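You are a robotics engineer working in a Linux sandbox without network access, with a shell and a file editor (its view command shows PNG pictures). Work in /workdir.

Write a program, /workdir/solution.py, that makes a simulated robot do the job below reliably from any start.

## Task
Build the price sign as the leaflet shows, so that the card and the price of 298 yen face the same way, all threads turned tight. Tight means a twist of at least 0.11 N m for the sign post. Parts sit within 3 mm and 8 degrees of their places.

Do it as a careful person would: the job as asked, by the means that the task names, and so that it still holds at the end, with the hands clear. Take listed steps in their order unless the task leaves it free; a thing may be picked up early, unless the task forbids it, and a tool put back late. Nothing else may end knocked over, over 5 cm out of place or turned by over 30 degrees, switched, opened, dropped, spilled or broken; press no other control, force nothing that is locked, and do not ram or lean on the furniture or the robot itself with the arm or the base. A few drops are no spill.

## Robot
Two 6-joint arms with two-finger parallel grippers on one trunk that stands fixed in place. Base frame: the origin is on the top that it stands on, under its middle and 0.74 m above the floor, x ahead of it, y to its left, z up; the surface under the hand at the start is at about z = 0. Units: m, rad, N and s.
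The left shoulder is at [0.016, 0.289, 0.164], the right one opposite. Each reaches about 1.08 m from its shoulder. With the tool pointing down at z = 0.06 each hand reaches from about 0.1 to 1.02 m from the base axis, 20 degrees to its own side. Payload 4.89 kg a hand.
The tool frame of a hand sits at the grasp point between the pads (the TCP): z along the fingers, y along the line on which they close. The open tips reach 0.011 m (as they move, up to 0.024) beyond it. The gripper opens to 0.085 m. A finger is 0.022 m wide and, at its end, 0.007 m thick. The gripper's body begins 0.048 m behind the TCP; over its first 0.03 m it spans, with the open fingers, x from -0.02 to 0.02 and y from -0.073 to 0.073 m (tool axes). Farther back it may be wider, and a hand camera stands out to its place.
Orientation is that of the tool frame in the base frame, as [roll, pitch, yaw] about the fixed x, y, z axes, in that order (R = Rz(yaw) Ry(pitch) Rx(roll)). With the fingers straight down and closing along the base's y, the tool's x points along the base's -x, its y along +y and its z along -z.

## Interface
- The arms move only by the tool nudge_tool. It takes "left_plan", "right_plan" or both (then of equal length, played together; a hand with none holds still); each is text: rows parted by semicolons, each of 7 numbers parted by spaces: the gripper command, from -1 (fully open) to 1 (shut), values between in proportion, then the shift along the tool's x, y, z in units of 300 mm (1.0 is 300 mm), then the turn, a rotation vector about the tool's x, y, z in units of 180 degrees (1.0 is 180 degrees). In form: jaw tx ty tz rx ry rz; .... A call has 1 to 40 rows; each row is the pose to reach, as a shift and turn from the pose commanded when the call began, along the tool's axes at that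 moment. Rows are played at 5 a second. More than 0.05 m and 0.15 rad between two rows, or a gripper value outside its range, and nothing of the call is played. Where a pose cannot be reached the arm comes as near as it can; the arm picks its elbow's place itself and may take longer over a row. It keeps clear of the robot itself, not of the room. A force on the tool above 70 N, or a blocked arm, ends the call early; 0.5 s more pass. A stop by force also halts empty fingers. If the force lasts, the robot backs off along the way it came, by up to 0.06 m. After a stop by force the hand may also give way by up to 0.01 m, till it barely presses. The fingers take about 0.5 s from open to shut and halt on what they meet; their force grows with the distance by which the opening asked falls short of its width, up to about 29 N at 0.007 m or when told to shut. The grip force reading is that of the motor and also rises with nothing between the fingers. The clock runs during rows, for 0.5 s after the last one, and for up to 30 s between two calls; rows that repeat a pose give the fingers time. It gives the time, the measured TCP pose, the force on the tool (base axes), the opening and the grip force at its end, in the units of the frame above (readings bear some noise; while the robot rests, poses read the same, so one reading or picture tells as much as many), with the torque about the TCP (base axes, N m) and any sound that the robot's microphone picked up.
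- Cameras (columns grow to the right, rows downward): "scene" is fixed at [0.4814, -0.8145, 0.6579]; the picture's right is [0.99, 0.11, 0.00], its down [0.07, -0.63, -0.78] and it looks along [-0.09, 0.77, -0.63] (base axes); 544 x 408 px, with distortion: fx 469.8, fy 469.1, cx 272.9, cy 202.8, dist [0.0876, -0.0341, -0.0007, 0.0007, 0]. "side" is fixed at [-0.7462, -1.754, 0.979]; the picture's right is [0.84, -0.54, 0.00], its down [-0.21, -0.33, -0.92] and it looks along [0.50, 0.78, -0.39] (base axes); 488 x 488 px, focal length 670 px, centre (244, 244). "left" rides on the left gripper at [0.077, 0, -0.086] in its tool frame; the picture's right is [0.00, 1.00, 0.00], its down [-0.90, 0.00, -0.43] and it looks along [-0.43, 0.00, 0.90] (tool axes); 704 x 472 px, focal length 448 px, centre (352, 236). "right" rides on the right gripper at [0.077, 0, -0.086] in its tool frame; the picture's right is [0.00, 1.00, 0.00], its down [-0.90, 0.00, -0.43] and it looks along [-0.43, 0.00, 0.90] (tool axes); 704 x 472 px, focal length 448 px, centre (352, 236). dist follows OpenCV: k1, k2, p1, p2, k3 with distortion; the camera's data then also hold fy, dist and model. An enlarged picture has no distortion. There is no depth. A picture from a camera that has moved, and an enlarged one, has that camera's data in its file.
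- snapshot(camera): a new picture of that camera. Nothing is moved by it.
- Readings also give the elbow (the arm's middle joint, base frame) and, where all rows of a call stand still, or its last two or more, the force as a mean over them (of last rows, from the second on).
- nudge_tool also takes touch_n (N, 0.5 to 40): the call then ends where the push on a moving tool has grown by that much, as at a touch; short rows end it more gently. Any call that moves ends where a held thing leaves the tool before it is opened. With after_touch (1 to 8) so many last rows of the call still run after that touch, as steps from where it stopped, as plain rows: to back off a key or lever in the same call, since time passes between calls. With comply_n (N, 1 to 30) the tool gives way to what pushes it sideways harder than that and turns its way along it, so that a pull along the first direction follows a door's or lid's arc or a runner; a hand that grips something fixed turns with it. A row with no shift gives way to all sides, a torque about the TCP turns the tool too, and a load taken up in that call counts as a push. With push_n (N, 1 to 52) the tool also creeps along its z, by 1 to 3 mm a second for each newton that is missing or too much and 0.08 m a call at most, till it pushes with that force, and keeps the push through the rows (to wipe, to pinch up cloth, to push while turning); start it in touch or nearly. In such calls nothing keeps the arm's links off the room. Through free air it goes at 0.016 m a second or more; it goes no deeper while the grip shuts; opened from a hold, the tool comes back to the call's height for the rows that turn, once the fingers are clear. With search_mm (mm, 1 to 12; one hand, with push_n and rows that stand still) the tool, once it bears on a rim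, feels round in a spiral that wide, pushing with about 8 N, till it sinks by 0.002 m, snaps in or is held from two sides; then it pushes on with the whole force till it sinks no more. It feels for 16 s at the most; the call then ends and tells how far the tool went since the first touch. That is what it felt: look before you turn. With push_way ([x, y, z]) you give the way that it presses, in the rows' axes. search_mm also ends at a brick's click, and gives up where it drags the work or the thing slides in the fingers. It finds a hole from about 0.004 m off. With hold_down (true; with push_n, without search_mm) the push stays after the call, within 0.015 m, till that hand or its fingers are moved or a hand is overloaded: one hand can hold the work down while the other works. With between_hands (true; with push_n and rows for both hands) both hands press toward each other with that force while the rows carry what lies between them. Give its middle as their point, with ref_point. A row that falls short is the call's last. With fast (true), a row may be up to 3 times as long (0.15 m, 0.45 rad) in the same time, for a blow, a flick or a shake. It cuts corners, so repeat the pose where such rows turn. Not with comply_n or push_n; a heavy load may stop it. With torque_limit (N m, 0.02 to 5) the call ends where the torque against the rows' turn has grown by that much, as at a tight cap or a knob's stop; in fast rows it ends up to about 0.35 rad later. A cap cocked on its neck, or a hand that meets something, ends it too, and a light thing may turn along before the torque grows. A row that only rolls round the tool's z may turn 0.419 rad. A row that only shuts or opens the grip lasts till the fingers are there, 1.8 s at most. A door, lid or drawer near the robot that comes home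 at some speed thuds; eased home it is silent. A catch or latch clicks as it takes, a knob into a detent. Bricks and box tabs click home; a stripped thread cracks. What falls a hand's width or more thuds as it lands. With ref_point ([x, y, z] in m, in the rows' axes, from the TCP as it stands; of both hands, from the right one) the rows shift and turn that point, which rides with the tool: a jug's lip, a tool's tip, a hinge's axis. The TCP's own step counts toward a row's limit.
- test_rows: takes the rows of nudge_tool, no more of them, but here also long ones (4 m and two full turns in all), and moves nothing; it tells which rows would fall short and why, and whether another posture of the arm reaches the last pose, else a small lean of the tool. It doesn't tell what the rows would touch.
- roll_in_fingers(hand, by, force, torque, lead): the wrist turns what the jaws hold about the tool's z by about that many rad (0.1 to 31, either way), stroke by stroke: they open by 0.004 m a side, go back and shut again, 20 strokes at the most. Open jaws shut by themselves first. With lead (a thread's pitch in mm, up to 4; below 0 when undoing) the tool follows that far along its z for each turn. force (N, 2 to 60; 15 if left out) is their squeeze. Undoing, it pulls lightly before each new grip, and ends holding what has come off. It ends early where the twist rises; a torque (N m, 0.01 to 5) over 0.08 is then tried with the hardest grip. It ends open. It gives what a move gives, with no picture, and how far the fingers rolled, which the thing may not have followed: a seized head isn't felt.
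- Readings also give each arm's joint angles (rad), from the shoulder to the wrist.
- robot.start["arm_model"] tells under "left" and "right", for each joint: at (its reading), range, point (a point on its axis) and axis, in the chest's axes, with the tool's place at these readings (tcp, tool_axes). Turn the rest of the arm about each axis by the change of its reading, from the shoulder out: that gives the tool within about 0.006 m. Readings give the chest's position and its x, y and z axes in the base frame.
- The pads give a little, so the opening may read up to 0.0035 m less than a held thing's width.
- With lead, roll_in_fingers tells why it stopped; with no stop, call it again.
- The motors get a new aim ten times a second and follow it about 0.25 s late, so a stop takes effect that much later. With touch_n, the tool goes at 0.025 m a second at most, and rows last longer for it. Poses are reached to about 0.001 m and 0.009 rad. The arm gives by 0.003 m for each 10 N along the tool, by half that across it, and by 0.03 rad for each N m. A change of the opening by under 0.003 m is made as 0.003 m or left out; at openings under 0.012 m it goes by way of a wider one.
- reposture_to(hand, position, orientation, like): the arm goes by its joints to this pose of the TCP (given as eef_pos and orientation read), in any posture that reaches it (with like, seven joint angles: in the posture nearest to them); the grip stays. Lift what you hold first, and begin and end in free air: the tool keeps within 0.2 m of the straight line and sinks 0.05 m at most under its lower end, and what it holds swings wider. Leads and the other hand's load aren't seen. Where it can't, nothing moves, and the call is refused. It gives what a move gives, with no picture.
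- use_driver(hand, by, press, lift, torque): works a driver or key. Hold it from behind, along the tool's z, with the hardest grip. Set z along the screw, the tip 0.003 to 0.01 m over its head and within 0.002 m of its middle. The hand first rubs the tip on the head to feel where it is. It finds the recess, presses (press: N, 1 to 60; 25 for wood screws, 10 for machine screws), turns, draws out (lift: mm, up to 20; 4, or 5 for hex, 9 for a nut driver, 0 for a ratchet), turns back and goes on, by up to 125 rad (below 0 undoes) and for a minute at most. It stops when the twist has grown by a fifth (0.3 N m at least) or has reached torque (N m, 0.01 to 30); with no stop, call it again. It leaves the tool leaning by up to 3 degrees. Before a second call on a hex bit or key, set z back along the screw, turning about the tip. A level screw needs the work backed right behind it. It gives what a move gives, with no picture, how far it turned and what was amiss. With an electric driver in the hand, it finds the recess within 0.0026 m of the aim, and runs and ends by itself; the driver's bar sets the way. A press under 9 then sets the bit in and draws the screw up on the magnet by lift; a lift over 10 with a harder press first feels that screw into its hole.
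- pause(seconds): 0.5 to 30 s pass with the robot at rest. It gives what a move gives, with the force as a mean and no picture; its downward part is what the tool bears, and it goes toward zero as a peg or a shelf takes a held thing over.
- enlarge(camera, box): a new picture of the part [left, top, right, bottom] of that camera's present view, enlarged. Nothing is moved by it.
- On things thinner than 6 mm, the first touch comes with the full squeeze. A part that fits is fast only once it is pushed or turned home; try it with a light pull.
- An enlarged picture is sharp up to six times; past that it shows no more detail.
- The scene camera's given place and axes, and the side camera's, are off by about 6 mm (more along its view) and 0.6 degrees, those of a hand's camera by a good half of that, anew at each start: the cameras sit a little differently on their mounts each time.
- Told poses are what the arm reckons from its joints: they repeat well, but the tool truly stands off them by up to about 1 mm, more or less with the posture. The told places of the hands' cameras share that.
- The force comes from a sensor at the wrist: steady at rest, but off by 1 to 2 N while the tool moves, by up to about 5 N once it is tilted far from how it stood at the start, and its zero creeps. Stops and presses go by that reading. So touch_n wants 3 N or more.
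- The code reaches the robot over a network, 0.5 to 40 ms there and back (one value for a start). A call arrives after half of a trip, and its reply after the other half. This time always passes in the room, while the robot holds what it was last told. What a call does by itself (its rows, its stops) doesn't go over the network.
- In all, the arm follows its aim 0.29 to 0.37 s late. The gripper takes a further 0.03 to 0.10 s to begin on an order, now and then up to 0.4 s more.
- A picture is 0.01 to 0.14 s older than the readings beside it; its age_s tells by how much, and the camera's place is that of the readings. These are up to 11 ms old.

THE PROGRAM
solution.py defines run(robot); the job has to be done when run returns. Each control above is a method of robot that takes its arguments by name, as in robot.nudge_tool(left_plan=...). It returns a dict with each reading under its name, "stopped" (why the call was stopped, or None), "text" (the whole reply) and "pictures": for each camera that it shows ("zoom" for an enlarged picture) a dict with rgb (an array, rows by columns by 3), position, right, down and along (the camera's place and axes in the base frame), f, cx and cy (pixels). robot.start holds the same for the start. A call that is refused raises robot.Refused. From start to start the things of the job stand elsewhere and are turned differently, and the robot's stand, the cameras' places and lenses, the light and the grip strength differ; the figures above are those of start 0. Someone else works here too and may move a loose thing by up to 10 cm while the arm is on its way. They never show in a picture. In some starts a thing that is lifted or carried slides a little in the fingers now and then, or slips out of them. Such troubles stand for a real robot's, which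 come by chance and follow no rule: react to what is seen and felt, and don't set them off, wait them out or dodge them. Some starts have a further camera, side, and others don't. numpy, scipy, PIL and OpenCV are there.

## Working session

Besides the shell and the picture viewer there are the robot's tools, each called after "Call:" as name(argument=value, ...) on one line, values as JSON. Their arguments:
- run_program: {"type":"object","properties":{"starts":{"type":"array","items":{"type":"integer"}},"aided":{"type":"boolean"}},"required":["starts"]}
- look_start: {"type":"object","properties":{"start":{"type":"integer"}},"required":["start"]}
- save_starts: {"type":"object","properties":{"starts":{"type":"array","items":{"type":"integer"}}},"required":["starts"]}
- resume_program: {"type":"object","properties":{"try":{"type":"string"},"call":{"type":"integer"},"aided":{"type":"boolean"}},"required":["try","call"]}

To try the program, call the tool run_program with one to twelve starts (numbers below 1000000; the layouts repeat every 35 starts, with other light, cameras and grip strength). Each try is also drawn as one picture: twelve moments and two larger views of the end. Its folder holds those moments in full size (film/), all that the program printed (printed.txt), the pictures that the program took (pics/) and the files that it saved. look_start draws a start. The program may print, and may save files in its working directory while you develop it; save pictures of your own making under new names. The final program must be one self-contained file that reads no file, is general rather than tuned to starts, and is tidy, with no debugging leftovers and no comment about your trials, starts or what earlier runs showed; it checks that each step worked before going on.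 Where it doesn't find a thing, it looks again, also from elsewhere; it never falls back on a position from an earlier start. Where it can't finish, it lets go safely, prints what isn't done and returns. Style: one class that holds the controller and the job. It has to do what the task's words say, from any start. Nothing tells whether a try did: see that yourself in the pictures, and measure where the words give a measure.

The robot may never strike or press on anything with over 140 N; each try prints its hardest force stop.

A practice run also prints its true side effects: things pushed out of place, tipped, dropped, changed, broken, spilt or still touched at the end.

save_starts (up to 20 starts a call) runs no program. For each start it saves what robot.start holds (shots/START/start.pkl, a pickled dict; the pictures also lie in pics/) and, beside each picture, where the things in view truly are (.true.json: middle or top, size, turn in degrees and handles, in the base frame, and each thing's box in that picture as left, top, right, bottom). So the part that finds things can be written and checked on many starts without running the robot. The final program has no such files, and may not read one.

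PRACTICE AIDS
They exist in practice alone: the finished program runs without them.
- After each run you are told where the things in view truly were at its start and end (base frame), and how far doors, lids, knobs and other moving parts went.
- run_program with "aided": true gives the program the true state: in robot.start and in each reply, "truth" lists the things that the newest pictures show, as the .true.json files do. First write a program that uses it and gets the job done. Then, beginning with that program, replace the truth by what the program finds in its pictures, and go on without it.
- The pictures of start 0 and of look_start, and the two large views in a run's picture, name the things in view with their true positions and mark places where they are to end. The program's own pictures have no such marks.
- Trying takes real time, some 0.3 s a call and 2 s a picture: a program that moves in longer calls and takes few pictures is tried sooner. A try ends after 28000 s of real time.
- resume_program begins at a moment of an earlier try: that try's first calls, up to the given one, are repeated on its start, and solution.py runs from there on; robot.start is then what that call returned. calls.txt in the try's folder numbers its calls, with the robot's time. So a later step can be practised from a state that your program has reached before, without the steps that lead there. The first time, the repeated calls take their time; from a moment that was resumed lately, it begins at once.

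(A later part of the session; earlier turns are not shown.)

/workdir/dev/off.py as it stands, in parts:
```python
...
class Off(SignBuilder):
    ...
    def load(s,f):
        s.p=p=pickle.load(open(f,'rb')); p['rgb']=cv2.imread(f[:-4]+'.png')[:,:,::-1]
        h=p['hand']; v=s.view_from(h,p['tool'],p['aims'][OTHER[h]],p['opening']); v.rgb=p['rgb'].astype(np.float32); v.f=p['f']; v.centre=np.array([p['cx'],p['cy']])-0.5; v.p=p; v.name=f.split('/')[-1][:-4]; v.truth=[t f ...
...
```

View /workdir/dev/m_peek.png

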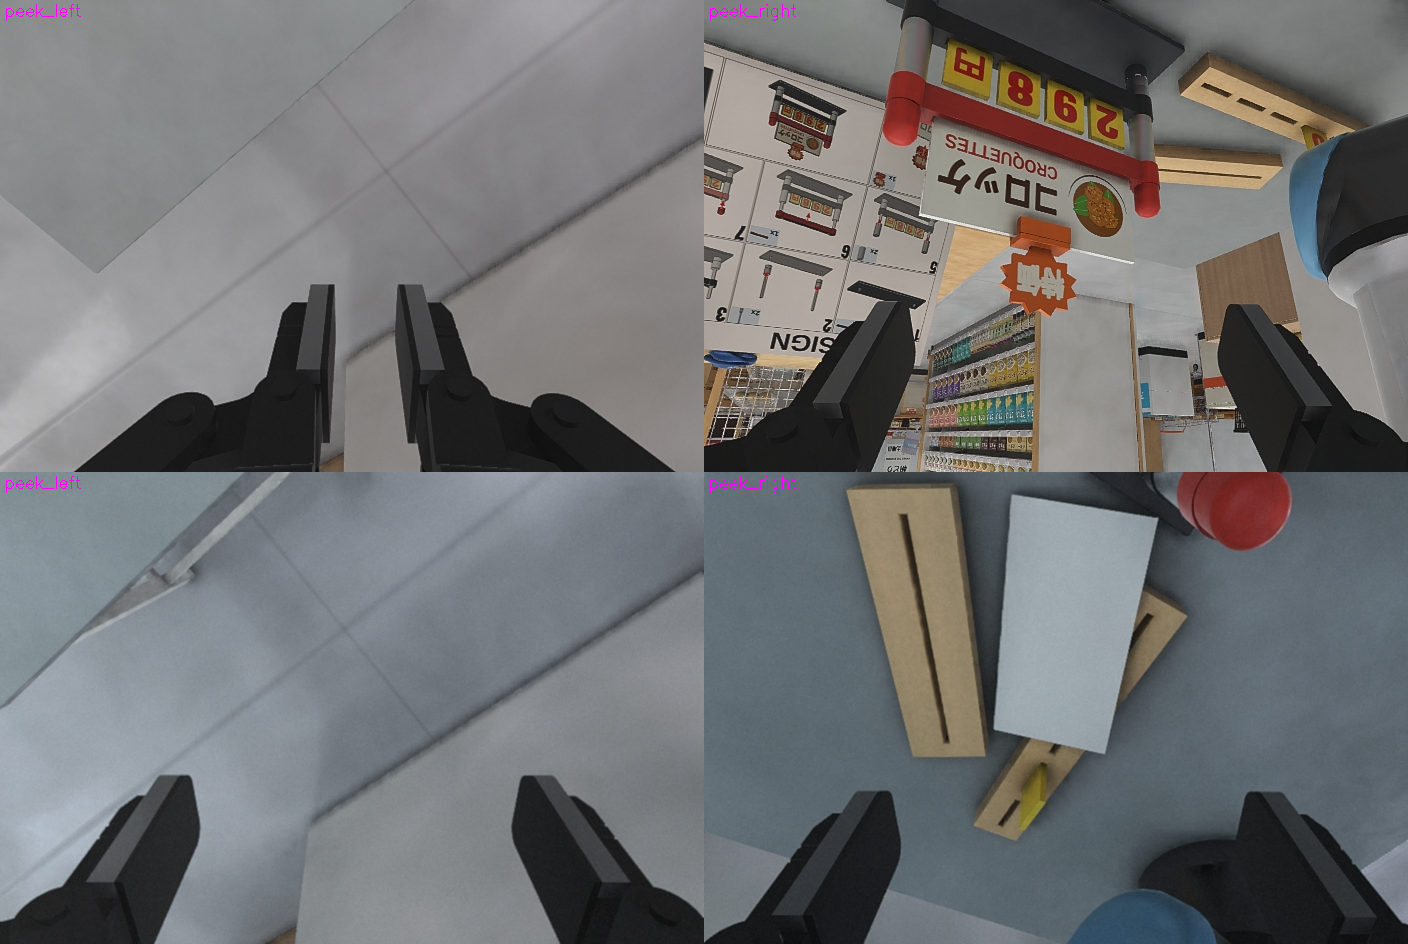

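```bash
cd /workdir/dev; cat dry.py | cut -c1-260; echo ------; cat x_state.py | cut -c1-220 | head -40; echo ------; cat mkstate.py | cut -c1-220; echo -----; cat x_lose.py | cut -c1-220; echo -----; cat x_card.py | cut -c1-220 | head -40; python3 -c "
import pickle
for t in pickle.load(open('../runs/056_start449/peek.pkl','rb')):
    if 'card' in t['name'] or 'rack' in t['name']: print(t)"
```

```text
"""Kinematic dry run of the planner on the saved layouts."""
import sys,time,pickle,os; sys.path[:0]=['/workdir/dev']
from lib import *
import lib
from truth import things
FOOT=pickle.load(open('/workdir/dev/foot.pkl','rb'))
class Dry(SignBuilder):
    def __init__(s,st):
        s.st=st; s.reading=pickle.load(open(f'/workdir/shots/{st}/start.pkl','rb'))
        s.aim={h:SignBuilder.tool(s,h) for h in HANDS}; s.tool=lambda h:s.aim[h]
        super().__init__(Record(start=s.reading,Refused=KeyError)); s.t=0; s.notes=[]; lib.print=lambda m:"is built" in m or s.notes.append("!"+m); s.swing=0
    def opening(s,h): return s.held[h].pinch.width if s.held[h] else (1-s.jaw[h])/2*FULL_OPENING
    def play(s,h,poses,**o):
        s.t+=len(poses)*0.2+0.6; s.aim[h]=poses[-1]
        if s.held[h]: s.held[h].pose=s.aim[h]@s.held[h].grip
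    def lower(s,h,goal,f): s.play(h,[shift(z=0.004*(s.held[h].kind=='post' and abs(goal[2,3]-0.01)<1e-4))@goal@inverse(s.held[h].grip)]); return 0
    def picture(s,h,window=None): return s.view_from(h,s.aim[h],s.aim[OTHER[h]],0.085)
    def look_at_part(s,*a): return True
    confirm=straighten=read=sits=seek=look_at_part
    def run_down(s,h,p): p.is_snug=True
    def on_card(s,view,goal,*a): return goal
    def look_at_load(s,v,h):
        p=s.held[h]
        if s.swing and p.kind in RAILS and not hasattr(p,'swung'): P=shift(z=0.016); p.grip=p.grip@P@turn(y=s.swing)@inverse(P); p.swung=1; p.pose=s.aim[h]@p.grip
        return p.kind not in (*RAILS,'card')
    def locate_with_load(s,v,h,f,r): return Record(share=1.0*(f[2]==0),pose=h.pose)
    def find_load(s,*a): s.sided=True; return Record(share=0)
    def second_look(s,h,*a):
        s.sided=False; super().second_look(h,*a)
        if not s.sided: s.notes.append('noside '+s.held[h].name)
    def mean_twist(s,*a): s.tw=getattr(s,'tw',0)+0.3; return s.tw
    def sleeve_grip(s,post):
        h,b,tool=super().sleeve_grip(post); g=min(s.work_gap(h,s.about(post,-a)@tool,0.045,s.park_pose(OTHER[h],b),post) for a in (0,0.3,0.6))
        if g<0.003: s.notes.append('sleeve %.3f'%g)
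        return h,b,tool
    def survey(s):
        for h in HANDS: s.aim[h]=s.park_pose(h,-0.9)
        L=[t for t in map(true_thing,things(s.st)) if t]; T={t.name:t for t in L}
        s.sign=s.add('foot',FOOT.get(s.st,flat(0.33,0.03,0,-np.pi/2))); s.headroom=0.12
        rack=s.add('tile rack',T['tile 8'].pose@shift(z=-0.006)); cr=s.add('card rack',T['card'].pose@shift(z=-0.006))
        posts=[t for t in L if t.kind=='post']; d=posts[1].pose[:2,3]-posts[0].pose[:2,3]
        pb=s.add('peg block',flat(*(posts[0].pose[:2,3]+d/2),0,np.arctan2(d[1],d[0])))
        for t in L:
            if t.kind in ('post','tube','cap','flag','leaflet',*RAILS): s.add(t.kind,t.pose,pb if t.kind=='post' else None,0.014)
        for x,m in zip(RACK_SLOTS,["yen","5","8","2","9"]): s.add('tile',rack.pose@shift(x,0,0.006),rack,0.014).name='tile '+m
        s.add('card',cr.pose@shift(z=0.006),cr,0.014)
    def why(s,w,part):
        g=part.pose@inverse(w.grip); h=w.hand; o=w.pinch.opening; out=[]
        for nm,t in (('at',g),('up',shift(z=0.03)@g),('off',s.stand_off(g))):
            a=s.arm_shape(h,t); gr=s.hand_shape(t,o); sp=np.vstack([gr,a.far]); ot=s.park_pose(OTHER[h],w.park); b=s.arm_shape(OTHER[h],ot); mv=np.vstack([a.near[9:],a.middle,a.far,gr]); H=sp[:,2]-sp[:,3]
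            out+=[(s.gap_between(sp,a.near)-0.033,nm+'-self'),(s.gap_between(gr[-3:],a.middle)-0.01,nm+'-cam'),(s.gap_between(mv,TRUNK)-0.01,nm+'-trunk'),(s.gap_between(mv,np.vstack([b.near,b.middle,b.far]))-0.05,nm+'-other'),(H[FINGER_BEADS:].min()-0.008,nm+'
            out+=[((s.distance_to(x,sp[:,:3])-sp[:,3]).min()-0.003-0.012*(x.kind=='leaflet'),nm+'-'+x.name) for x in s.things if x is not part]
        return min(out)[1]
    def choose_grasp(s,part,goal,stops,tries,least):
        w=super().choose_grasp(part,goal,stops,tries,least)
        if tries<4 or not w: return w
        tl=np.degrees(np.arccos(-w.grip[2,2].clip(-1,1)))
        if not w.direct or w.gap<0.001 or w.park<-2: s.notes.append('%s:%s%.0f%s%s'%(part.name,w.hand[0]+'B'*(w.park<-2),tl,'' if w.direct else ' ASIDE',' gap %.3f %s'%(w.gap,s.why(w,part)) if w.gap<0.001 else ''))
        return w
if __name__=='__main__':
  for st in map(int,sys.argv[2:]):
    d=Dry(st); t0=time.time(); d.swing=float(sys.argv[1])
    try: d.build(); r='ok'
    except Trouble as e: r='FAIL '+str(e)
    n=[x for i,x in enumerate(d.notes) if x not in d.notes[:i]]
    print(st,r,'cpu %.0f'%(time.time()-t0),'; '.join(n),flush=True)
------
import base64
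class Resumed(Logged):
    def restore(self):
        p = pickle.loads(base64.b64decode(STATES[min(STATES, key=lambda t: abs(t - self.reading['clock']))])); self.mounts, self.greys = p['mounts'], p['greys']
        self.things = [Record(**t) for t in p['things']]
        for t in self.things:
            t.pinch = Record(**t.pinch) if getattr(t, 'pinch', None) else None
            t.holder = next((x for x in self.things if x.name == t.holder), None) if t.holder else None
            t.home = None
        self.sign, self.headroom, self.busy = self.things[0], 0.12, p['busy']; self.rng = np.random.default_rng(1)
        self.the('card').home = Record(holder=self.the('card rack'), seat=shift(z=0.006), entry=0.014)
        self.jaw = {h: float(np.clip(1 - 2 * self.opening(h) / FULL_OPENING, -1, 1)) for h in HANDS}
    def spy(self, what, hand):
        r = self.robot.r; s = r.snapshot(camera=hand); self.k = getattr(self, 'k', 0) + 1
        cv2.imwrite('s%02d.png' % self.k, s['pictures'][hand]['rgb'][:, :, ::-1].astype(np.uint8))
        self.robot.truth = s.get('truth') or []; t = self.true('card', self.the('card').pose); tool = self.tool(hand); o = self.opening(hand)
        tips = moved(tool, [(0, y, self.tip_reach(o)) for y in (-o / 2, o / 2)])
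        self.log('  SPY', self.k, what, 'tips', mm(tips), 'F', self.force(hand).round(0), t and mm(t.centre), t and t.tilt)
------
import sys,glob,pickle,base64,re
out={}
for a in sys.argv[1:]:
    run,n=a.split(':'); p=pickle.load(open(glob.glob('/workdir/runs/%s/v%03d_*.pkl'%(run,int(n)))[0],'rb'))
    t=[int(l.split()[0]) for l in open('/workdir/runs/%s/log.txt'%run) if l.split()[2]=='v'+n][0]
    calls=[l.split() for l in open('/workdir/runs/%s/calls.txt'%run)]
    c=min((c for c in calls if c[-1] in('snapshot','enlarge')),key=lambda c:abs(float(c[1])-t)); print(a,'call',c)
    out[float(c[1])]=base64.b64encode(pickle.dumps({k:p[k] for k in ('mounts','greys','things','busy')})).decode()
open('x_blob.py','w').write('STATES = %r\n'%out)
-----
class Loser(Logged):
    def survey(self):
        super().survey(); self.rng = np.random.default_rng(int(self.things[1].pose[0, 3] * 1e6)); self.tip = self.fail = True
        self.lose = {8: int(self.rng.choice([3, 5, 7, 8])), 12: int(self.rng.choice([10, 11]))}
    def take(self, part, target):
        if part.kind == 'post' and self.tip:
            self.tip = False; hold = PINCHES['post'][0]; frame = hold.frame; hold.frame = shift(z=0.148)
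            try: return super().take(part, target)
            finally: part.pinch = Record(**vars(hold)); hold.frame = frame
        return super().take(part, target)
    def run_down(self, hand, post):
        if self.fail and self.steps[0].is_done:
            self.fail = False; self.move_fingers(hand, 0.02); raise Trouble('FORCED no run-down')
        super().run_down(hand, post)
    def mount(self, step):
        super().mount(step); index = self.steps.index(step)
        if index in self.lose:
            victim = self.steps[self.lose.pop(index)]; part = victim.part; state = dict(vars(part)); self.log('REMOVING', part.name)
            hand, _ = self.take(part, victim); self.go(hand, shift(z=victim.entry) @ self.aim[hand], 0.01)
            spot = next(p for p in self.free_spots(hand, part, [np.eye(4)]) if self.way_within_reach(hand, shift(z=0.05) @ p.seat @ inverse(part.grip)))
            self.travel(hand, shift(z=0.05) @ spot.seat @ inverse(part.grip)); self.let_go(hand, spot.seat)
            vars(part).update(state); part.pose = self.sign.pose @ part.seat; self.park(hand)
Logged = Loser
-----
class Finished(Exception): pass
class Cards(Logged):
    left = 0; first = 7
    def put(self, hand, place):
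        if place.holder is not self.sign: return super().put(hand, place)
        self.log('RECOVERED', self.err(self.held[hand].kind, self.held[hand].pose))
        if not self.left:
            self.set_aside(hand, None); raise Finished
        self.left -= 1; self.armed = True
        return super().put(hand, place)
    def state(self, tag):
        self.log('  ' + tag, ' '.join('%s %s F%s o%.1f' % (h[0], mm(self.tool(h)[:3, 3]), self.force(h).round(0).tolist(), self.opening(h) * 1000) for h in HANDS))
    def scoop(self, card):
        self.log('SCOOP', card.pose[:3, 3].round(3), card.pose[2, :3].round(2), 'read', card.is_read)
        hand = self.tagged('scoop', super().scoop, card); self.state('scooped'); self.picture(hand); self.log('  held', self.err('card', card.pose)); return hand
    def carry_plan(self, card):
        t = time.process_time()
        try: out = super().carry_plan(card)
        finally: self.log('  carryplan %.0fs' % (time.process_time() - t))
        return out
    def lay_on_rack(self, card):
        self.log('LAY'); inner = self.robot.r; outer = self
        def nudge(**k):
            both = 'left_plan' in k and 'right_plan' in k
            if both: outer.state('before')
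            out = inner.nudge_tool(**k); outer.robot.n += 1
            if both:
                outer.reading = out; outer.state('after'); outer.log('  text', str(out['stopped'])[:200])
                s = inner.snapshot(camera='scene'); outer.robot.truth = s.get('truth') or []
                cv2.imwrite('lay%03d.png' % outer.n, s['pictures']['scene']['rgb'][:, :, ::-1].astype(np.uint8)); t = outer.true('card', card.pose); t and outer.log('  true card', t.centre.round(3), t.tilt)
            return out
        self.robot.nudge_tool = nudge
        try: self.tagged('lay', super().lay_on_rack, card)
        finally: del self.robot.nudge_tool
        self.log('  laid', moved(card.pose, [0, 0, 0.045]).round(3))
    def build(self):
        self.survey(); self.todo = []; self.left = 2
        try: self.only(self.steps[-2])
        except Finished: pass
        except self.mishaps as m: self.log('TROUBLE gave up', m); self.free_hands()
{'name': 'red card rail', 'centre': [0.359, 0.011, 0.135], 'size': [0.235, 0.025, 0.022], 'yaw': 90.0, 'tilt': 0, 'foot_top_z': [0.124, 0.146]}
{'name': 'croquette card', 'centre': [0.35, 0.236, 0.018], 'size': [0.17, 0.004, 0.09], 'yaw': -68.0, 'tilt': 78, 'foot_top_z': [0.0, 0.036]}
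{'name': 'card rack', 'centre': [0.429, 0.287, 0.01], 'size': [0.2, 0.06, 0.02], 'yaw': -59.0, 'tilt': 0, 'foot_top_z': [0.0, 0.02]}
{'name': 'tile rack', 'centre': [0.307, 0.31, 0.01], 'size': [0.26, 0.044, 0.02], 'yaw': -89.0, 'tilt': 0, 'foot_top_z': [0.0, 0.02]}
```

```bash
cd /workdir/dev; cat p2_init.py p3_plan.py
```

```text
class SignBuilder:
    def __init__(self, robot):
        self.robot, self.reading = robot, robot.start
        self.mishaps = Trouble, robot.Refused
        self.aim = {hand: self.tool(hand) for hand in HANDS}
        self.jaw = dict.fromkeys(HANDS, -1.0)
        self.held = dict.fromkeys(HANDS)
        self.busy = "right"
        self.things, self.sign, self.misses = [], None, []
        self.steps = [Record(name=name, holder=None, seat=shift(x, 0, height), entry=entry, part=None, is_done=False, failures=[])
                      for name, x, height, entry in STEPS]
        self.is_in_doubt, self.flag_hold = False, None
        self.headroom = 0.29
        self.mounts = dict.fromkeys(HANDS, CAMERA)
        self.greys = dict.fromkeys(HANDS, np.full(3, 140.0))

    # ------------------------------------------------------------------ keeping clear

    @staticmethod
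    @cache
    def corners(kind, spacing=0.03):
        """Points all over the boxes that hold a part."""
        points = []
        for *middle, a, b, c, _ in SHAPES[kind]:
            spans = [np.linspace(-half, half, 2 + int(2 * half / spacing)) for half in (a, b, c)]
            points += [np.add(middle, point) for point in product(*spans)]
        return np.array(points)

    @staticmethod
    def distance_to(thing, points):
        """How far each point lies outside the thing."""
        solids = SHAPES[thing.kind]
        local = np.abs(((points - thing.pose[:3, 3]) @ thing.pose[:3, :3])[:, None] - solids[:, :3])
        out = local - solids[:, 3:6]
        to_drum = np.hypot(local[..., 0], local[..., 1]) - solids[:, 3]
        out[..., :2] = np.where(solids[:, 6:] > 0, np.stack([to_drum, np.full_like(to_drum, -1)], -1), out[..., :2])
        return (np.linalg.norm(np.maximum(out, 0), axis=2) + np.minimum(out.max(2), 0)).min(1)

    def room_gap(self, spheres, but=None):
        """The least distance from the spheres to the things on the table."""
        gap = 1.0
        for thing in self.things:
            reach = np.linalg.norm(spheres[:, :3] - thing.pose[:3, 3], axis=1).min()
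            if thing is not but and reach < (0.45 if thing.kind == "leaflet" else 0.25):
                spare = 0.012 if thing.kind == "leaflet" else 0.0
                gap = min(gap, (self.distance_to(thing, spheres[:, :3]) - spheres[:, 3]).min() - spare)
        return gap

    def gap_around(self, part, pose, spacing=0.03):
        """The least distance from a part at this pose to the other things."""
        return self.room_gap(np.pad(moved(pose, self.corners(part.kind, spacing)), ((0, 0), (0, 1))), part)

    def work_gap(self, hand, tool, opening, other_tool, but):
        """The room to spare for a hand at work on a part; below 0, the pose will not do."""
        body = self.body_gap(hand, tool, opening, other_tool)
        if body < -0.03:
            return body
        spheres = np.vstack([self.hand_shape(tool, opening), self.arm_shape(hand, tool).bulk])
        height = spheres[:, 2] - spheres[:, 3]
        return min(body, self.room_gap(spheres, but) - 0.003, height.min() + 0.02, height[FINGER_BEADS:].min() - 0.008)

    def travel_gaps(self, hand, tool):
        """The room around the arm and its load: to the robot, to the things, and to the table."""
        part = self.held[hand]
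        opening = part.pinch.width if part else max(self.opening(hand), (1 - self.jaw[hand]) / 2 * FULL_OPENING)
        body = self.body_gap(hand, tool, opening)
        if body <= -1:
            return np.full(3, -1.0)
        arm = self.arm_shape(hand, tool)
        spheres = np.vstack([self.hand_shape(tool, opening), arm.bulk])
        if part:
            load = np.pad(moved(tool @ part.grip, self.corners(part.kind)), ((0, 0), (0, 1)))
            other = self.arm_shape(OTHER[hand], self.aim[OTHER[hand]])
            body = min(body, self.gap_between(load, np.vstack([TRUNK, arm.near, other.near])) - 0.015)
            spheres = np.vstack([spheres, load])
        return np.array([body, self.room_gap(spheres, part), (spheres[:, 2] - spheres[:, 3]).min()])

    def way_up(self, hand, pose, height, slack):
        """Key poses from this one to the height, first back or aside if the arm's own base or its reach calls for it."""
        floor = np.minimum(self.travel_gaps(hand, pose), (0, 0.015, 0)) - (slack, 0.003, 0.003)
        outward = unit((pose[:3, 3] - ARM_BASE * MIRROR[hand]) * [1, 1, 0])
        steps = [moved(turn(z=angle), outward * far) for far in (0.06, 0.14) for angle in (0, 0.7, -0.7, 1.4, -1.4, np.pi)]
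        steps = [np.zeros(3), -0.06 * pose[:3, 2], *steps, *(step + 0.05 * UP for step in steps)]
        if (part := self.held[hand]) and self.gap_around(part, pose @ part.grip, 0.01) < 0.007:
            # A load that all but touches something moves off it first, so as not to drag it along.
            steps.sort(key=lambda step: -min(self.gap_around(part, shift(*0.02 * unit(step)) @ pose @ part.grip, 0.01), 0.012))
        for step in steps:
            aside = shift(*step) @ pose
            keys = [pose, aside, self.at_height(aside, max(height, aside[2, 3]))]
            if self.travel_gaps(hand, keys[2])[0] > -0.035 and all(
                    (self.travel_gaps(hand, between) >= floor).all() for between in self.through(keys, 0.02)):
                return keys
        return None

    def through(self, keys, step):
        legs = [self.line(a, b, step) for a, b in zip(keys, keys[1:]) if not np.allclose(a, b, atol=1e-4)]
        return [pose for leg in legs for pose in leg]

    def route(self, hand, start, goal, slack):
        """Poses that rise, cross over clear of the robot and the things, and sink to the goal."""
        base, step = ARM_BASE * MIRROR[hand], 0.035 if self.held[hand] else 0.045
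        spin = wrapped(heading(goal @ turn(z=np.pi / 2)) - heading(start @ turn(z=np.pi / 2)))
        for height in LEVELS:
            up, down = self.way_up(hand, start, height, slack), self.way_up(hand, goal, height, slack)
            if up is None or down is None:
                continue
            ends = np.minimum(self.travel_gaps(hand, up[-1]), self.travel_gaps(hand, down[-1]))
            floor = (max(min(ends[0], 0), -0.02) - slack, 0.05 - 2 * slack if self.held[hand] else 0.025, 0.11)
            for pivot, extra in product((None, base, base - [0.15, 0, 0]), (0, -np.sign(spin) * 2 * np.pi)):
                across = self.line(up[-1], down[-1], step, spin + extra, pivot)
                if all((self.travel_gaps(hand, pose) >= floor).all() for pose in across):
                    return self.through(up, step) + across + self.through(down[::-1], step)
        return None

    def way_to(self, hand, goal):
        """Poses of a clear route, by way of a pose ahead of the arm if there is no direct one; None if there is none."""
        ahead = [self.park_pose(hand, bearing) for bearing in (0.9, 0.3, -0.4)]
        detours = [[]] + [[pose] for pose in ahead if self.travel_gaps(hand, pose)[0] > 0]
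        for slack in (0.003, 0.015):
            if all(any(self.way_up(hand, end, height, slack) for height in LEVELS) for end in (self.aim[hand], goal)):
                for stops in detours:
                    keys = [self.aim[hand], *stops, goal]
                    legs = [self.route(hand, a, b, slack) for a, b in zip(keys, keys[1:])]
                    if None not in legs:
                        return sum(legs, [])
        return None

    def way_within_reach(self, hand, goal):
        """The same for a goal that may lie where the arm does not get."""
        return self.way_to(hand, goal) if self.travel_gaps(hand, goal)[0] > -0.008 else None

    def travel(self, hand, goal):
        poses = self.way_to(hand, goal)
        if poses is None:
            raise Trouble(f"the {hand} arm finds no way there")
        self.follow(hand, poses)

    @contextmanager
    def supposing(self, *parts):
        """Lets a plan change what is known of the hands and these parts, and takes it all back."""
        aim, held, states = dict(self.aim), dict(self.held), [dict(vars(part)) for part in parts]
        try:
            yield
        finally:
            self.aim, self.held = aim, held
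            for part, state in zip(parts, states):
                vars(part).update(state)

    def suppose_parked(self, hand, bearing):
        """Goes on planning as if way had been made for the hand."""
        if self.body_gap(OTHER[hand], self.park_pose(OTHER[hand], bearing), FULL_OPENING) < 0.01:
            self.aim[hand] = self.park_pose(hand, 0.3)
        self.aim[OTHER[hand]] = self.park_pose(OTHER[hand], bearing)

    @staticmethod
    def park_pose(hand, bearing):
        place = (ARM_BASE * [1, 1, 0] + 0.42 * np.array([np.cos(bearing), np.sin(bearing), 1])) * MIRROR[hand]
        return flat(*place, bearing * MIRROR[hand][1]) @ DOWN

    def best_park(self, hand, poses):
        """The nearest bearing at which the other arm leaves this one room at these poses."""
        gaps = [min(self.body_gap(hand, pose, 0, self.park_pose(OTHER[hand], bearing)) for pose in poses) for bearing in PARKS]
        return next(bearing for bearing, gap in zip(PARKS, gaps) if gap > min(0.04, max(gaps) - 0.002))

    def park(self, hand, bearing=PARKS[0]):
        if not np.allclose(self.aim[hand], self.park_pose(hand, bearing), atol=0.02):
            self.travel(hand, self.park_pose(hand, bearing))

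    def make_way(self, hand, bearing):
        """Parks the other arm so that this one has room; this one draws back first if it is in the way of that."""
        if self.body_gap(OTHER[hand], self.park_pose(OTHER[hand], bearing), FULL_OPENING) < 0.01:
            self.travel(hand, self.park_pose(hand, 0.3))
        self.park(OTHER[hand], bearing)
        self.busy = hand

    # ------------------------------------------------------------------ choosing grips

    @staticmethod
    def stand_off(grasp):
        """The pose from which a part is looked at and approached."""
        return shift(z=0.03) @ grasp @ shift(z=-0.085)

    def grasp_gap(self, way, part, other_tool):
        gap = 1.0
        for pose in (way.tool, shift(z=0.03) @ way.tool, self.stand_off(way.tool)):
            gap = min(gap, self.work_gap(way.hand, pose, way.pinch.opening, other_tool, part))
            if gap < -0.03 or gap < 0 and self.room_gap(self.hand_shape(pose, way.pinch.opening), part) < 0:
                return -1.0
        return gap

    def placing(self, hand, part, hold, goal, turns, other_tool=None):
        """The turn of the goal that suits a part that is held like this best, and the room to spare with it."""
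        # Fingers that are shut on a tile do not pass on either side of a post, as open ones would.
        openings = [min(hold.pinch.width + 0.014, hold.pinch.opening)] + [hold.pinch.width] * (part.kind == "tile")

        def rating(angle):
            tool = goal @ turn(z=angle) @ inverse(hold.grip)
            if tool[2, 2] > -0.4:
                return -1.0, angle, -1.0
            gap = min(self.work_gap(hand, shift(z=rise) @ tool, opening, other_tool, part)
                      for rise, opening in product((0, 0.04, 0.12), openings))
            roll = abs(self.arm_shape(hand, tool).roll) if gap > -0.03 else np.pi
            return min(gap, 0.012) - 0.001 * roll, angle, gap
        return max(map(rating, turns))[1:]

    def finger_tips(self, tool, opening):
        return moved(tool, list(product((-0.011, 0.011), (-opening / 2, opening / 2), [self.tip_reach(opening)])))

    def within(self, part, tool, width):
        """The tool's pose in the part, drawn back till the finger tips pass neither its underside nor the side it lies on;
        a fallen rail is held by its upper half, so that it can be tipped over."""
        outline, up = self.corners(part.kind), part.pose[2, :3]
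        side = np.argmax(np.abs(up))
        under = 0.0005 if part.kind == "tile" else 0.0125 if part.kind in RAILS and not stands(part.pose) else 0.002
        for axis, spare in ((UP, 0.002), (np.eye(3)[side] * np.sign(up[side]), under)):
            tool = shift(*axis * max((outline @ axis).min() + spare - (self.finger_tips(tool, width) @ axis).min(), 0)) @ tool
        return tool

    def grasps(self, part):
        """The ways to take a part, the plainest first."""
        ways, is_standing = [], stands(part.pose)
        for rank, hold in enumerate(PINCHES[part.kind][:1 if is_standing else None]):
            yaws = ROUND if part.kind in ROUND_KINDS and is_standing else (0, np.pi)
            for place, yaw, tilt in product(hold.places, yaws, TILTS if is_standing else ALL_TILTS):
                in_part = hold.frame @ shift(place) @ turn(z=yaw) @ turn(y=tilt) @ DOWN @ shift(z=-PINCH_DEPTH)
                if (part.pose @ in_part)[2, 2] > -0.4 or abs((part.pose @ in_part)[2, 1]) > 0.6:
                    continue
                drawn_back = self.within(part, in_part, hold.width)
                tool, palm = part.pose @ drawn_back, self.hand_shape(part.pose @ drawn_back, hold.width)[-6:]
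                bite = -self.distance_to(part, moved(tool, [(x, 0, self.tip_reach(hold.width) - 0.002) for x in (-0.009, 0, 0.009)]))
                misses = sum(np.allclose(tool, miss, atol=0.3) and apart(tool, miss) < 0.03 for miss in self.misses)
                if misses > 1 or (self.distance_to(part, palm[:, :3]) < palm[:, 3] - 0.002).any() or not is_standing and (
                        bite.max() < -0.001 or self.finger_tips(tool, hold.opening)[:, 2].min() < -0.001
                        or part.kind == "post" and hold.mounts):
                    continue
                cost = np.arccos(-tool[2, 2].clip(-1, 1)) + 12 * abs(place) + 0.5 * misses
                if not is_standing:
                    can_stand, *can_lie = [(rest @ in_part)[2, 2] < -0.55 for rest in (np.eye(4), *LAID[part.kind])]
                    cost += 1.5 * (not can_stand) * (2 - any(can_lie)) + abs(tool[2, 1]) + 0.1 * rank
                for hand in HANDS:
                    if arm := self.arm_shape(hand, tool):
                        ways.append(Record(hand=hand, tool=tool, grip=inverse(drawn_back), pinch=hold,
                                           mounts=hold.mounts and place == 0,
                                           cost=cost + 0.04 * abs(arm.roll) + 0.1 * (hand != self.busy)))
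        return sorted(ways, key=lambda way: way.cost)

    def rated_grasps(self, part, goal):
        """The ways to take a part that leave room for the hand, the best first; direct ones also mount it."""
        waiting = []
        for way in self.grasps(part):
            while waiting and waiting[0].rating <= way.cost:
                yield waiting.pop(0)
            way.park = self.best_park(way.hand, [way.tool, self.stand_off(way.tool)])
            other_tool = self.park_pose(OTHER[way.hand], way.park)
            way.gap = self.grasp_gap(way, part, other_tool)
            if way.gap > -0.02:
                way.turn, room = self.placing(way.hand, part, way, goal, TURNS[part.kind], other_tool) if way.mounts else (0, -1)
                way.direct = room > 0
                way.rating = (way.cost + 0.7 * (not way.direct) + 0.08 * PARKS.index(way.park)
                              + 30 * max(0.008 - way.gap, 0) + 400 * np.clip(-way.gap, 0, 0.01))
                waiting = sorted(waiting + [way], key=lambda other: other.rating)
        yield from waiting

    def choose_grasp(self, part, target, stops, tries, least_gap):
        """The best way to take the part that the arm can follow through to the target, with so many stopovers at most."""
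        goal = self.pose_of(target)
        for way in islice(self.rated_grasps(part, goal), tries):
            if way.gap < least_gap or not (stops or way.direct):
                continue
            with self.supposing(part):
                hand = way.hand
                self.suppose_parked(hand, way.park)
                if self.way_to(hand, self.stand_off(way.tool)):
                    self.held[hand], self.aim[hand] = part, shift(z=0.03) @ way.tool
                    part.grip, part.pinch = way.grip, way.pinch
                    if (self.way_to(hand, self.lookout(hand, goal @ turn(z=way.turn), target.entry)) if way.direct
                            else stops == np.inf or self.stopover(hand, target, stops - 1)):
                        return way
        return None

    @staticmethod
    def pose_of(place):
        return place.holder.pose @ place.seat if place.holder else place.seat

    def the(self, kind):
        return next(thing for thing in self.things if thing.kind == kind)

    def empty_slots(self, part, rests=(np.eye(4),)):
        """The places that hold a tile or the card, upright or in these poses, and are not taken."""
        rack = self.the(f"{part.kind} rack")
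        slots = [Record(holder=rack, seat=shift(x, 0, 0.006), entry=0.014) for x in (RACK_SLOTS if part.kind == "tile" else [0])]
        slots += [Record(holder=self.sign, seat=shift(x, 0, 0.056), entry=0.016) for x in SLOTS if part.kind == "tile"]
        others = [other for other in self.things if other.kind == part.kind and other is not part]
        return [Record(**{**vars(slot), "seat": slot.seat @ turn(z=yaw) @ rest}) for slot, yaw, rest in product(slots, (0, np.pi), rests)
                if all(apart(other.pose, self.pose_of(slot)) > 0.02 for other in others)]

    def free_spots(self, hand, part, rests):
        """The places where the held part can be let go in one of these poses, with it or the finger tips on the table;
        the roomy and handy ones first."""
        rests = [shift(z=max(0.001 - self.finger_tips(rest @ inverse(part.grip), part.pinch.width)[:, 2].min(), 0)) @ rest
                 for rest in rests if (rest @ inverse(part.grip))[2, 2] < -0.4]
        middle, base = self.corners(part.kind).mean(0), shift(*ARM_BASE * MIRROR[hand])
        spots = [flat(x, y, 0, yaw) @ shift(*-moved(rest, middle)[:2]) @ rest for rest in rests
                 for x, y, yaw in product(np.arange(0.16, 0.53, 0.04), np.arange(-0.4, 0.5, 0.04), ROUND[::3])]
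        spots.sort(key=lambda spot: abs(apart(spot, base) - 0.42) + 0.5 * apart(spot, self.aim[hand]))
        for least, most in ((0.04, np.inf), (0.02, 0.04)):
            for spot in spots:
                if least < self.gap_around(part, spot) <= most:
                    yield Record(holder=None, seat=spot, entry=0.0)

    def stopover(self, hand, target, stops):
        """A place where the held part can be put down to be taken anew, standing or, with one more stop, lying; or None."""
        part = self.held[hand]
        choices = [(0, self.empty_slots(part) if part.kind in LEANING else self.free_spots(hand, part, [np.eye(4)]))]
        if part.kind in RAILS and part.grip[2, 2] > -0.4:
            choices, target = [(0, self.free_spots(hand, part, TIPPED[part.pinch.width]))], None
        elif stops and part.kind == "card":
            choices.append((1, self.empty_slots(part, LAID["card"])))
        elif stops:
            choices.append((1, self.free_spots(hand, part, LAID[part.kind])))
        for stops, places in choices:
            roomy = (place for place in places
                     if self.placing(hand, part, part, self.pose_of(place), [0])[1] > (0 if place.holder else 0.008))
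            for place in islice(roomy, 20):
                over = shift(z=place.entry + 0.05) @ self.pose_of(place) @ inverse(part.grip)
                with self.supposing(part):
                    self.held[hand], self.aim[hand] = None, over
                    part.pose = self.pose_of(place) if place.holder else resting(part.kind, place.seat)[0]
                    leads_on = target is None or self.choose_grasp(part, target, stops, 2 + stops, 0.003)
                if leads_on and self.way_to(hand, over):
                    return place
        return None
```

```bash
cd /workdir/dev; grep -n "    def \|^def " p1_parts.py p1_looks.py p2_arm.py p4_see.py p4_find.py | cut -d: -f1,3 | sed 's/    def //; s/def //' | awk -F: '{printf "%s ", $2}' | fold -w 220; echo; sed -n '/def sightings/,$p' p4_find.py; sed -n '/^def resting/,/^$/p' p1_parts.py p1_looks.py
```

```text
pinch(height, width, opening, places=(0,), frame=np.eye(4), mounts=True) block(length, width, bottom, top, x=0.0) rounded(length, width, height, radius) rings(*sizes, x=0.0) sheet(left, right, front, back) body(tint, *pi
eces) marks(tint, *pieces) looks(kind, pose) resting(kind, *rotations) arm_shape(hand, tool) tip_reach(opening) hand_shape(self, tool, opening) gap_between(a, b) body_gap(self, hand, tool, opening, other_tool=None) tool(
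self, hand) opening(self, hand) force(self, hand) keep_reading(self, hand, reply) plan(self, hand, poses) play(self, hand, poses, **options) set_opening(self, hand, opening) move_fingers(self, hand, opening) line(start, 
goal, step=0.045, spin=None, pivot=None) at_height(pose, height) follow(self, hand, poses) go(self, hand, goal, step=0.045) draw_back(self, hand) picture(self, hand, window=None) close_up(self, hand, points) view_from(se
lf, hand, tool, other_tool, opening) camera(self, view) project(self, view, points) colours(self, view, pixels) tint(colours, name) entry(solids, origin, rays, shrink=0.0) in_sight(self, view, points, things, merging=Non
e) outline(corners, pixels) edges(self, view, kind, pose, things) find_edges(self, view, pose, tint, points, ways, reach) fit(self, views, edges_in, pose, freedom, reach, frame=np.eye(4))     posed(values)         misses
(values) standing_near(self, pose, but) locate(self, views, kind, pose, freedom, reach, but=None, frame=np.eye(4)) locate_on_table(self, views, kind, pose, play, reach, but=None, loose=0.0) locate_seated(self, views, par
t, pose) calibrate(self, hand, views)     edges_in(view, pose) locate_with_load(self, views, holder, freedom, reach, guess=None)     edges_in(view, pose) shows(self, view, tint) colour_map(self, views, tint, xs, ys, heig
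ht, things) candidates(self, views, kind, cue, rest, area, things) search(self, views, kind, rest, area, but, most) vantages(self, hand, points, facing, before=(), but=None) go_and_look(self, points, facing=UP, before=()
, but=None) more_views(self, views, near) add(self, kind, pose, holder=None, entry=0.0) place(self, thing, pose) look_down(self, hand) on_pegs(self, views) survey(self) read(self, parts) read_slots(self, view, rail) read
_print(self, view, part) upended(self, part) likeness(face) confirm(self, views, holder) align(self, view, holder, least_share) track(self, views, holder)     best_fit(guesses) seek_holder(self, holder, views) oddness(se
lf, thing, pose) sightings(self, views, thing, places, radius) seek(self, thing, places=()) 
    def sightings(self, views, thing, places, radius):
        """Fits of a lost part: at these places, or near where it was, standing or fallen over; each with its holder."""
        for place in places:
            for rise in [0] if thing.kind in LEANING else np.arange(0, place.entry + 0.004, 0.008):
                fit = self.locate_seated(views, thing, shift(z=rise) @ self.pose_of(place))
                fit.holder, fit.rating = place.holder, fit.share + 0.05 - rise
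                yield fit
            for cocked in COCKED.get(thing.kind, ()):
                freedom = 0.004, 0.0007, 0.002, 0.03, 0.08, 0.02
                fit = self.locate(views, thing.kind, self.pose_of(place) @ cocked, freedom, 0.006, thing, shift(z=0.02))
                fit.holder, fit.rating = None, fit.share
                yield fit
        area = np.clip(thing.pose[:2, 3] + [[-radius], [radius]], *TABLE)
        rests = [np.eye(4)] * (thing.kind != "card") + [turn(z=yaw) @ rest for rest in FALLEN.get(thing.kind, ()) for yaw in (0, np.pi)]
        for rest, level in product(rests, (0, 0.011, 0.02)):
            for level_fit in self.search(views, thing.kind, shift(z=level) @ rest, area, thing, 4 if stands(rest) else 2):
                fits = [level_fit]
                if (not stands(rest) or thing.kind in RAILS) and len(views) > 1:
                    fits.append(self.locate_on_table(views, thing.kind, level_fit.pose, 0.005, 0.008, thing, 0.005))
                for fit in fits:
                    fit.holder, fit.rating = None, fit.share - 0.06 * (fit is not level_fit) + min(level_fit.score - 0.3, 0)
                    fit.rating -= self.oddness(thing, fit.pose)
                    yield fit

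    def seek(self, thing, places=()):
        """Finds a part that is not where it was thought to be, and makes sure of it from a second side."""
        views, checked = [], []
        places = [place for place in places if apart(self.pose_of(place), thing.pose) < 0.25]
        for holder in dict.fromkeys(place.holder for place in places):
            self.seek_holder(holder, views)
        explorer = self.more_views(views, thing.pose[:3, 3].copy())
        for _ in range(12):
            fits = [fit for fit in self.sightings(views, thing, places, 0.15 + 0.04 * len(views)) if fit.count > 25] if views else []
            fit = max(fits, key=lambda fit: fit.rating, default=None)
            if fit and fit.rating > 0.35:
                points = moved(fit.pose, self.corners(thing.kind))
                witnesses = sum(self.in_sight(view, points, self.standing_near(fit.pose, thing)).mean() > 0.5 for view in views)
                if fit.rating > SURE and witnesses > 1:
                    thing.holder = fit.holder
                    return self.place(thing, fit.pose)
                if sum(np.linalg.norm(points.mean(0) - spot) < 0.04 for spot in checked) < 2:
                    checked.append(points.mean(0))
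                    views.append(self.picture(self.go_and_look(points + 0.003 * UP, UP, views, thing)))
                    continue
            next(explorer, None)
        raise Trouble(f"the {thing.name} is nowhere to be seen")
def resting(kind, *rotations):
    """The poses of a part that rests on the table, turned like this."""
    corners = np.vstack([piece for *_, piece in LOOKS[kind] + LOOKS_LYING[kind]])
    return [shift(z=-moved(rotation, corners)[:, 2].min()) @ rotation for rotation in rotations]
```

```bash
cd /workdir/dev; sed -n 1,122p p2_arm.py; grep -h "SCOOP\|carryplan\|two hands\|RECOVERED\|no finger" ../runs/0[34]*/log.txt 2>/dev/null | cut -d' ' -f4- | cut -c1-70 | awk '{k=$1; c[k]++} END{for(k in c) print k,c[k]}'; cat ../runs/0*_start360/printed.txt | head -20 | cut -c1-150
```

```text
    # ------------------------------------------------------------------ the robot's body

    @staticmethod
    def arm_shape(hand, tool):
        """The arm with its tool at this pose: spheres for its links, those to keep off things, and the wrist's roll;
        None if out of reach."""
        mirror = MIRROR[hand]
        along, across = tool[:3, 2] * mirror, tool[:3, 0] * mirror
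        wrist = tool[:3, 3] * mirror - HAND_LENGTH * along
        span = np.hypot(*(wrist - ARM_BASE)[:2])
        if span < WRIST_OFFSET + 0.03:
            return None
        pan = np.arctan2(*(wrist - ARM_BASE)[1::-1]) - np.arcsin(WRIST_OFFSET / span)
        out, side = np.array([np.cos(pan), np.sin(pan), 0]), np.array([-np.sin(pan), np.cos(pan), 0])
        link = unit(np.cross(along, side))
        knuckle = wrist - WRIST_LINK * link
        u, v = (knuckle - ARM_BASE) @ out, (knuckle - ARM_BASE)[2]
        cosine = (u * u + v * v - UPPER_ARM ** 2 - FOREARM ** 2) / (2 * UPPER_ARM * FOREARM)
        if not -0.95 < cosine < 0.97 or abs(along @ side) > 0.9:
            return None
        bend = np.arccos(cosine)
        lift = np.arctan2(u, v) - np.arctan2(FOREARM * np.sin(bend), UPPER_ARM + FOREARM * cosine)
        if lift < -1.55 or abs(pan) > 2.8:
            return None
        elbow = ARM_BASE + UPPER_ARM * (np.sin(lift) * out + np.cos(lift) * UP)
        near = np.vstack([beads(ARM_BASE * [1, 1, 0.1], ARM_BASE * [1, 1, 0.2], 0.08, 1),
                          beads(ARM_BASE * [1, 1, 0.45], ARM_BASE * [1, 1, 1.12], 0.06, 4),
                          beads(ARM_BASE + 0.04 * side, ARM_BASE + 0.158 * side, 0.06, 5),
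                          beads(ARM_BASE + 0.138 * side, elbow + 0.138 * side, 0.052, 12)])
        middle = np.vstack([beads(elbow + 0.02 * side, elbow + 0.147 * side, 0.056, 4),
                            beads(elbow + 0.007 * side, knuckle - 0.127 * side, 0.04, 11)])
        far = np.vstack([beads(knuckle - 0.147 * side, knuckle, 0.042, 5),
                         beads(knuckle - 0.02 * link, wrist, 0.042, 4),
                         beads(wrist - 0.02 * along, wrist + 0.1 * along, 0.042, 4)])
        for spheres in (near, middle, far):
            spheres[:, :3] *= mirror
        roll = np.arctan2(np.cross(-link, across) @ along, -link @ across)
        return Record(near=near, middle=middle, far=far, bulk=np.vstack([middle + [0, 0, 0, 0.025], far]), roll=roll)

    @staticmethod
    def tip_reach(opening):
        """How far the finger tips stand out beyond the TCP; they swing on links."""
        sine = 0.635 - (FULL_OPENING - opening) / 2 / 0.05715
        return 0.011 + 0.05715 * (np.sqrt(1 - sine ** 2) - 0.7725)

    def hand_shape(self, tool, opening):
        """Spheres for the fingers, the gripper's body and the camera."""
        half, tip = opening / 2, self.tip_reach(opening)
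        pads = [(x, half + 0.0035, tip - depth, 0.005) for x in (-0.006, 0, 0.006) for depth in (0.005, 0.014)]
        pads += [(0, half + 0.006, tip - 0.026, 0.011)]
        links = [(0, half + 0.012, tip - 0.046, 0.015), (0, half * 0.75 + 0.025, tip - 0.062, 0.016),
                 (0, half * 0.3 + 0.04, -0.08, 0.02)]
        spheres = np.array([(x, side * y, z, r) for x, y, z, r in pads + links for side in (-1, 1)]
                           + [(0, 0, -0.068, 0.022), (0, 0, -0.095, 0.03), (0, 0, -0.13, 0.04),
                              (0.082, 0, -0.1, 0.019), (0.055, 0, -0.113, 0.014), (-0.043, 0, -0.103, 0.024)])
        spheres[:, :3] = moved(tool, spheres[:, :3])
        return spheres

    @staticmethod
    def gap_between(a, b):
        distances = np.linalg.norm(a[:, None, :3] - b[None, :, :3], axis=2)
        return (distances - a[:, None, 3] - b[None, :, 3]).min()

    def body_gap(self, hand, tool, opening, other_tool=None):
        """The room to spare between this arm and itself, the trunk and the other arm."""
        arm = self.arm_shape(hand, tool)
        if arm is None or abs(arm.roll) > 2.95:
            return -1.0
        gripper = self.hand_shape(tool, opening)
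        moving = np.vstack([arm.near[9:], arm.middle, arm.far, gripper])
        gaps = [self.gap_between(np.vstack([arm.far, gripper]), arm.near) - 0.033,
                self.gap_between(gripper[-3:], arm.middle) - 0.01,
                self.gap_between(moving, TRUNK) - 0.01]
        other_tool = self.aim[OTHER[hand]] if other_tool is None else other_tool
        other = self.arm_shape(OTHER[hand], other_tool)
        if other is not None:
            spheres = [other.near, other.middle, other.far, self.hand_shape(other_tool, FULL_OPENING)]
            gaps.append(self.gap_between(moving, np.vstack(spheres)) - 0.05)
        return min(gaps)

    # ------------------------------------------------------------------ moving

    def tool(self, hand):
        """The measured pose of the tool."""
        pose = shift(*self.reading[hand + "_eef_pos"])
        pose[:3, :3] = Rotation.from_euler("xyz", self.reading[hand + "_orientation"]).as_matrix()
        return pose

    def opening(self, hand):
        return self.reading[hand + "_grip_width"]

    def force(self, hand):
        return np.array(self.reading[hand + "_ft_force"])

    def keep_reading(self, hand, reply):
        """Takes a reply over and keeps the commanded pose within one step of the controller from the measured one."""
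        self.reading = reply
        tool, aim = self.tool(hand), self.aim[hand]
        slack = 0.0 if reply["stopped"] else 1.0
        offset = np.clip(aim[:3, 3] - tool[:3, 3], -0.0008 * slack, 0.0008 * slack)
        twist = np.clip(rotation_vector(inverse(tool) @ aim), -0.006 * slack, 0.006 * slack)
        self.aim[hand] = shift(*offset) @ tool @ turn(*twist)
        if self.held[hand]:
            self.held[hand].pose = tool @ self.held[hand].grip

    def plan(self, hand, poses):
        """The poses as rows for the controller, under the name that it takes them by."""
        back = inverse(self.aim[hand])
        rows = [[self.jaw[hand], *(back @ pose)[:3, 3] / 0.3, *rotation_vector(back @ pose) / np.pi] for pose in poses]
        return {hand + "_plan": "; ".join(" ".join(f"{value:.6f}" for value in row) for row in rows)}

    def play(self, hand, poses, **options):
        """Moves the tool through the poses, a row each, and tells why it stopped, if it did."""
        for first in range(0, len(poses), 40):
            chunk = poses[first:first + 40]
            reply = self.robot.nudge_tool(**self.plan(hand, chunk), **options)
            self.aim[hand] = chunk[-1]
            if first + 40 >= len(poses) or reply["stopped"]:
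                self.keep_reading(hand, reply)
                return reply["stopped"]

    def set_opening(self, hand, opening):
carryplan 101
TROUBLE 55
RECOVERED 83
SCOOP 102
card: the right arm did not get there (out of reach)
card: the right arm did not get there (out of reach)
card: the right arm did not get there (out of reach)
card: the right arm did not get there (out of reach)
card: the right arm did not get there (out of reach)
card: the right arm did not get there (out of reach)
card: the right arm did not get there (out of reach)
card: the right arm did not get there (out of reach)
card: the right arm did not get there (out of reach)
card: the right arm did not get there (out of reach)
Giving up: the card could not be mounted.
Not done: card, flag.
```

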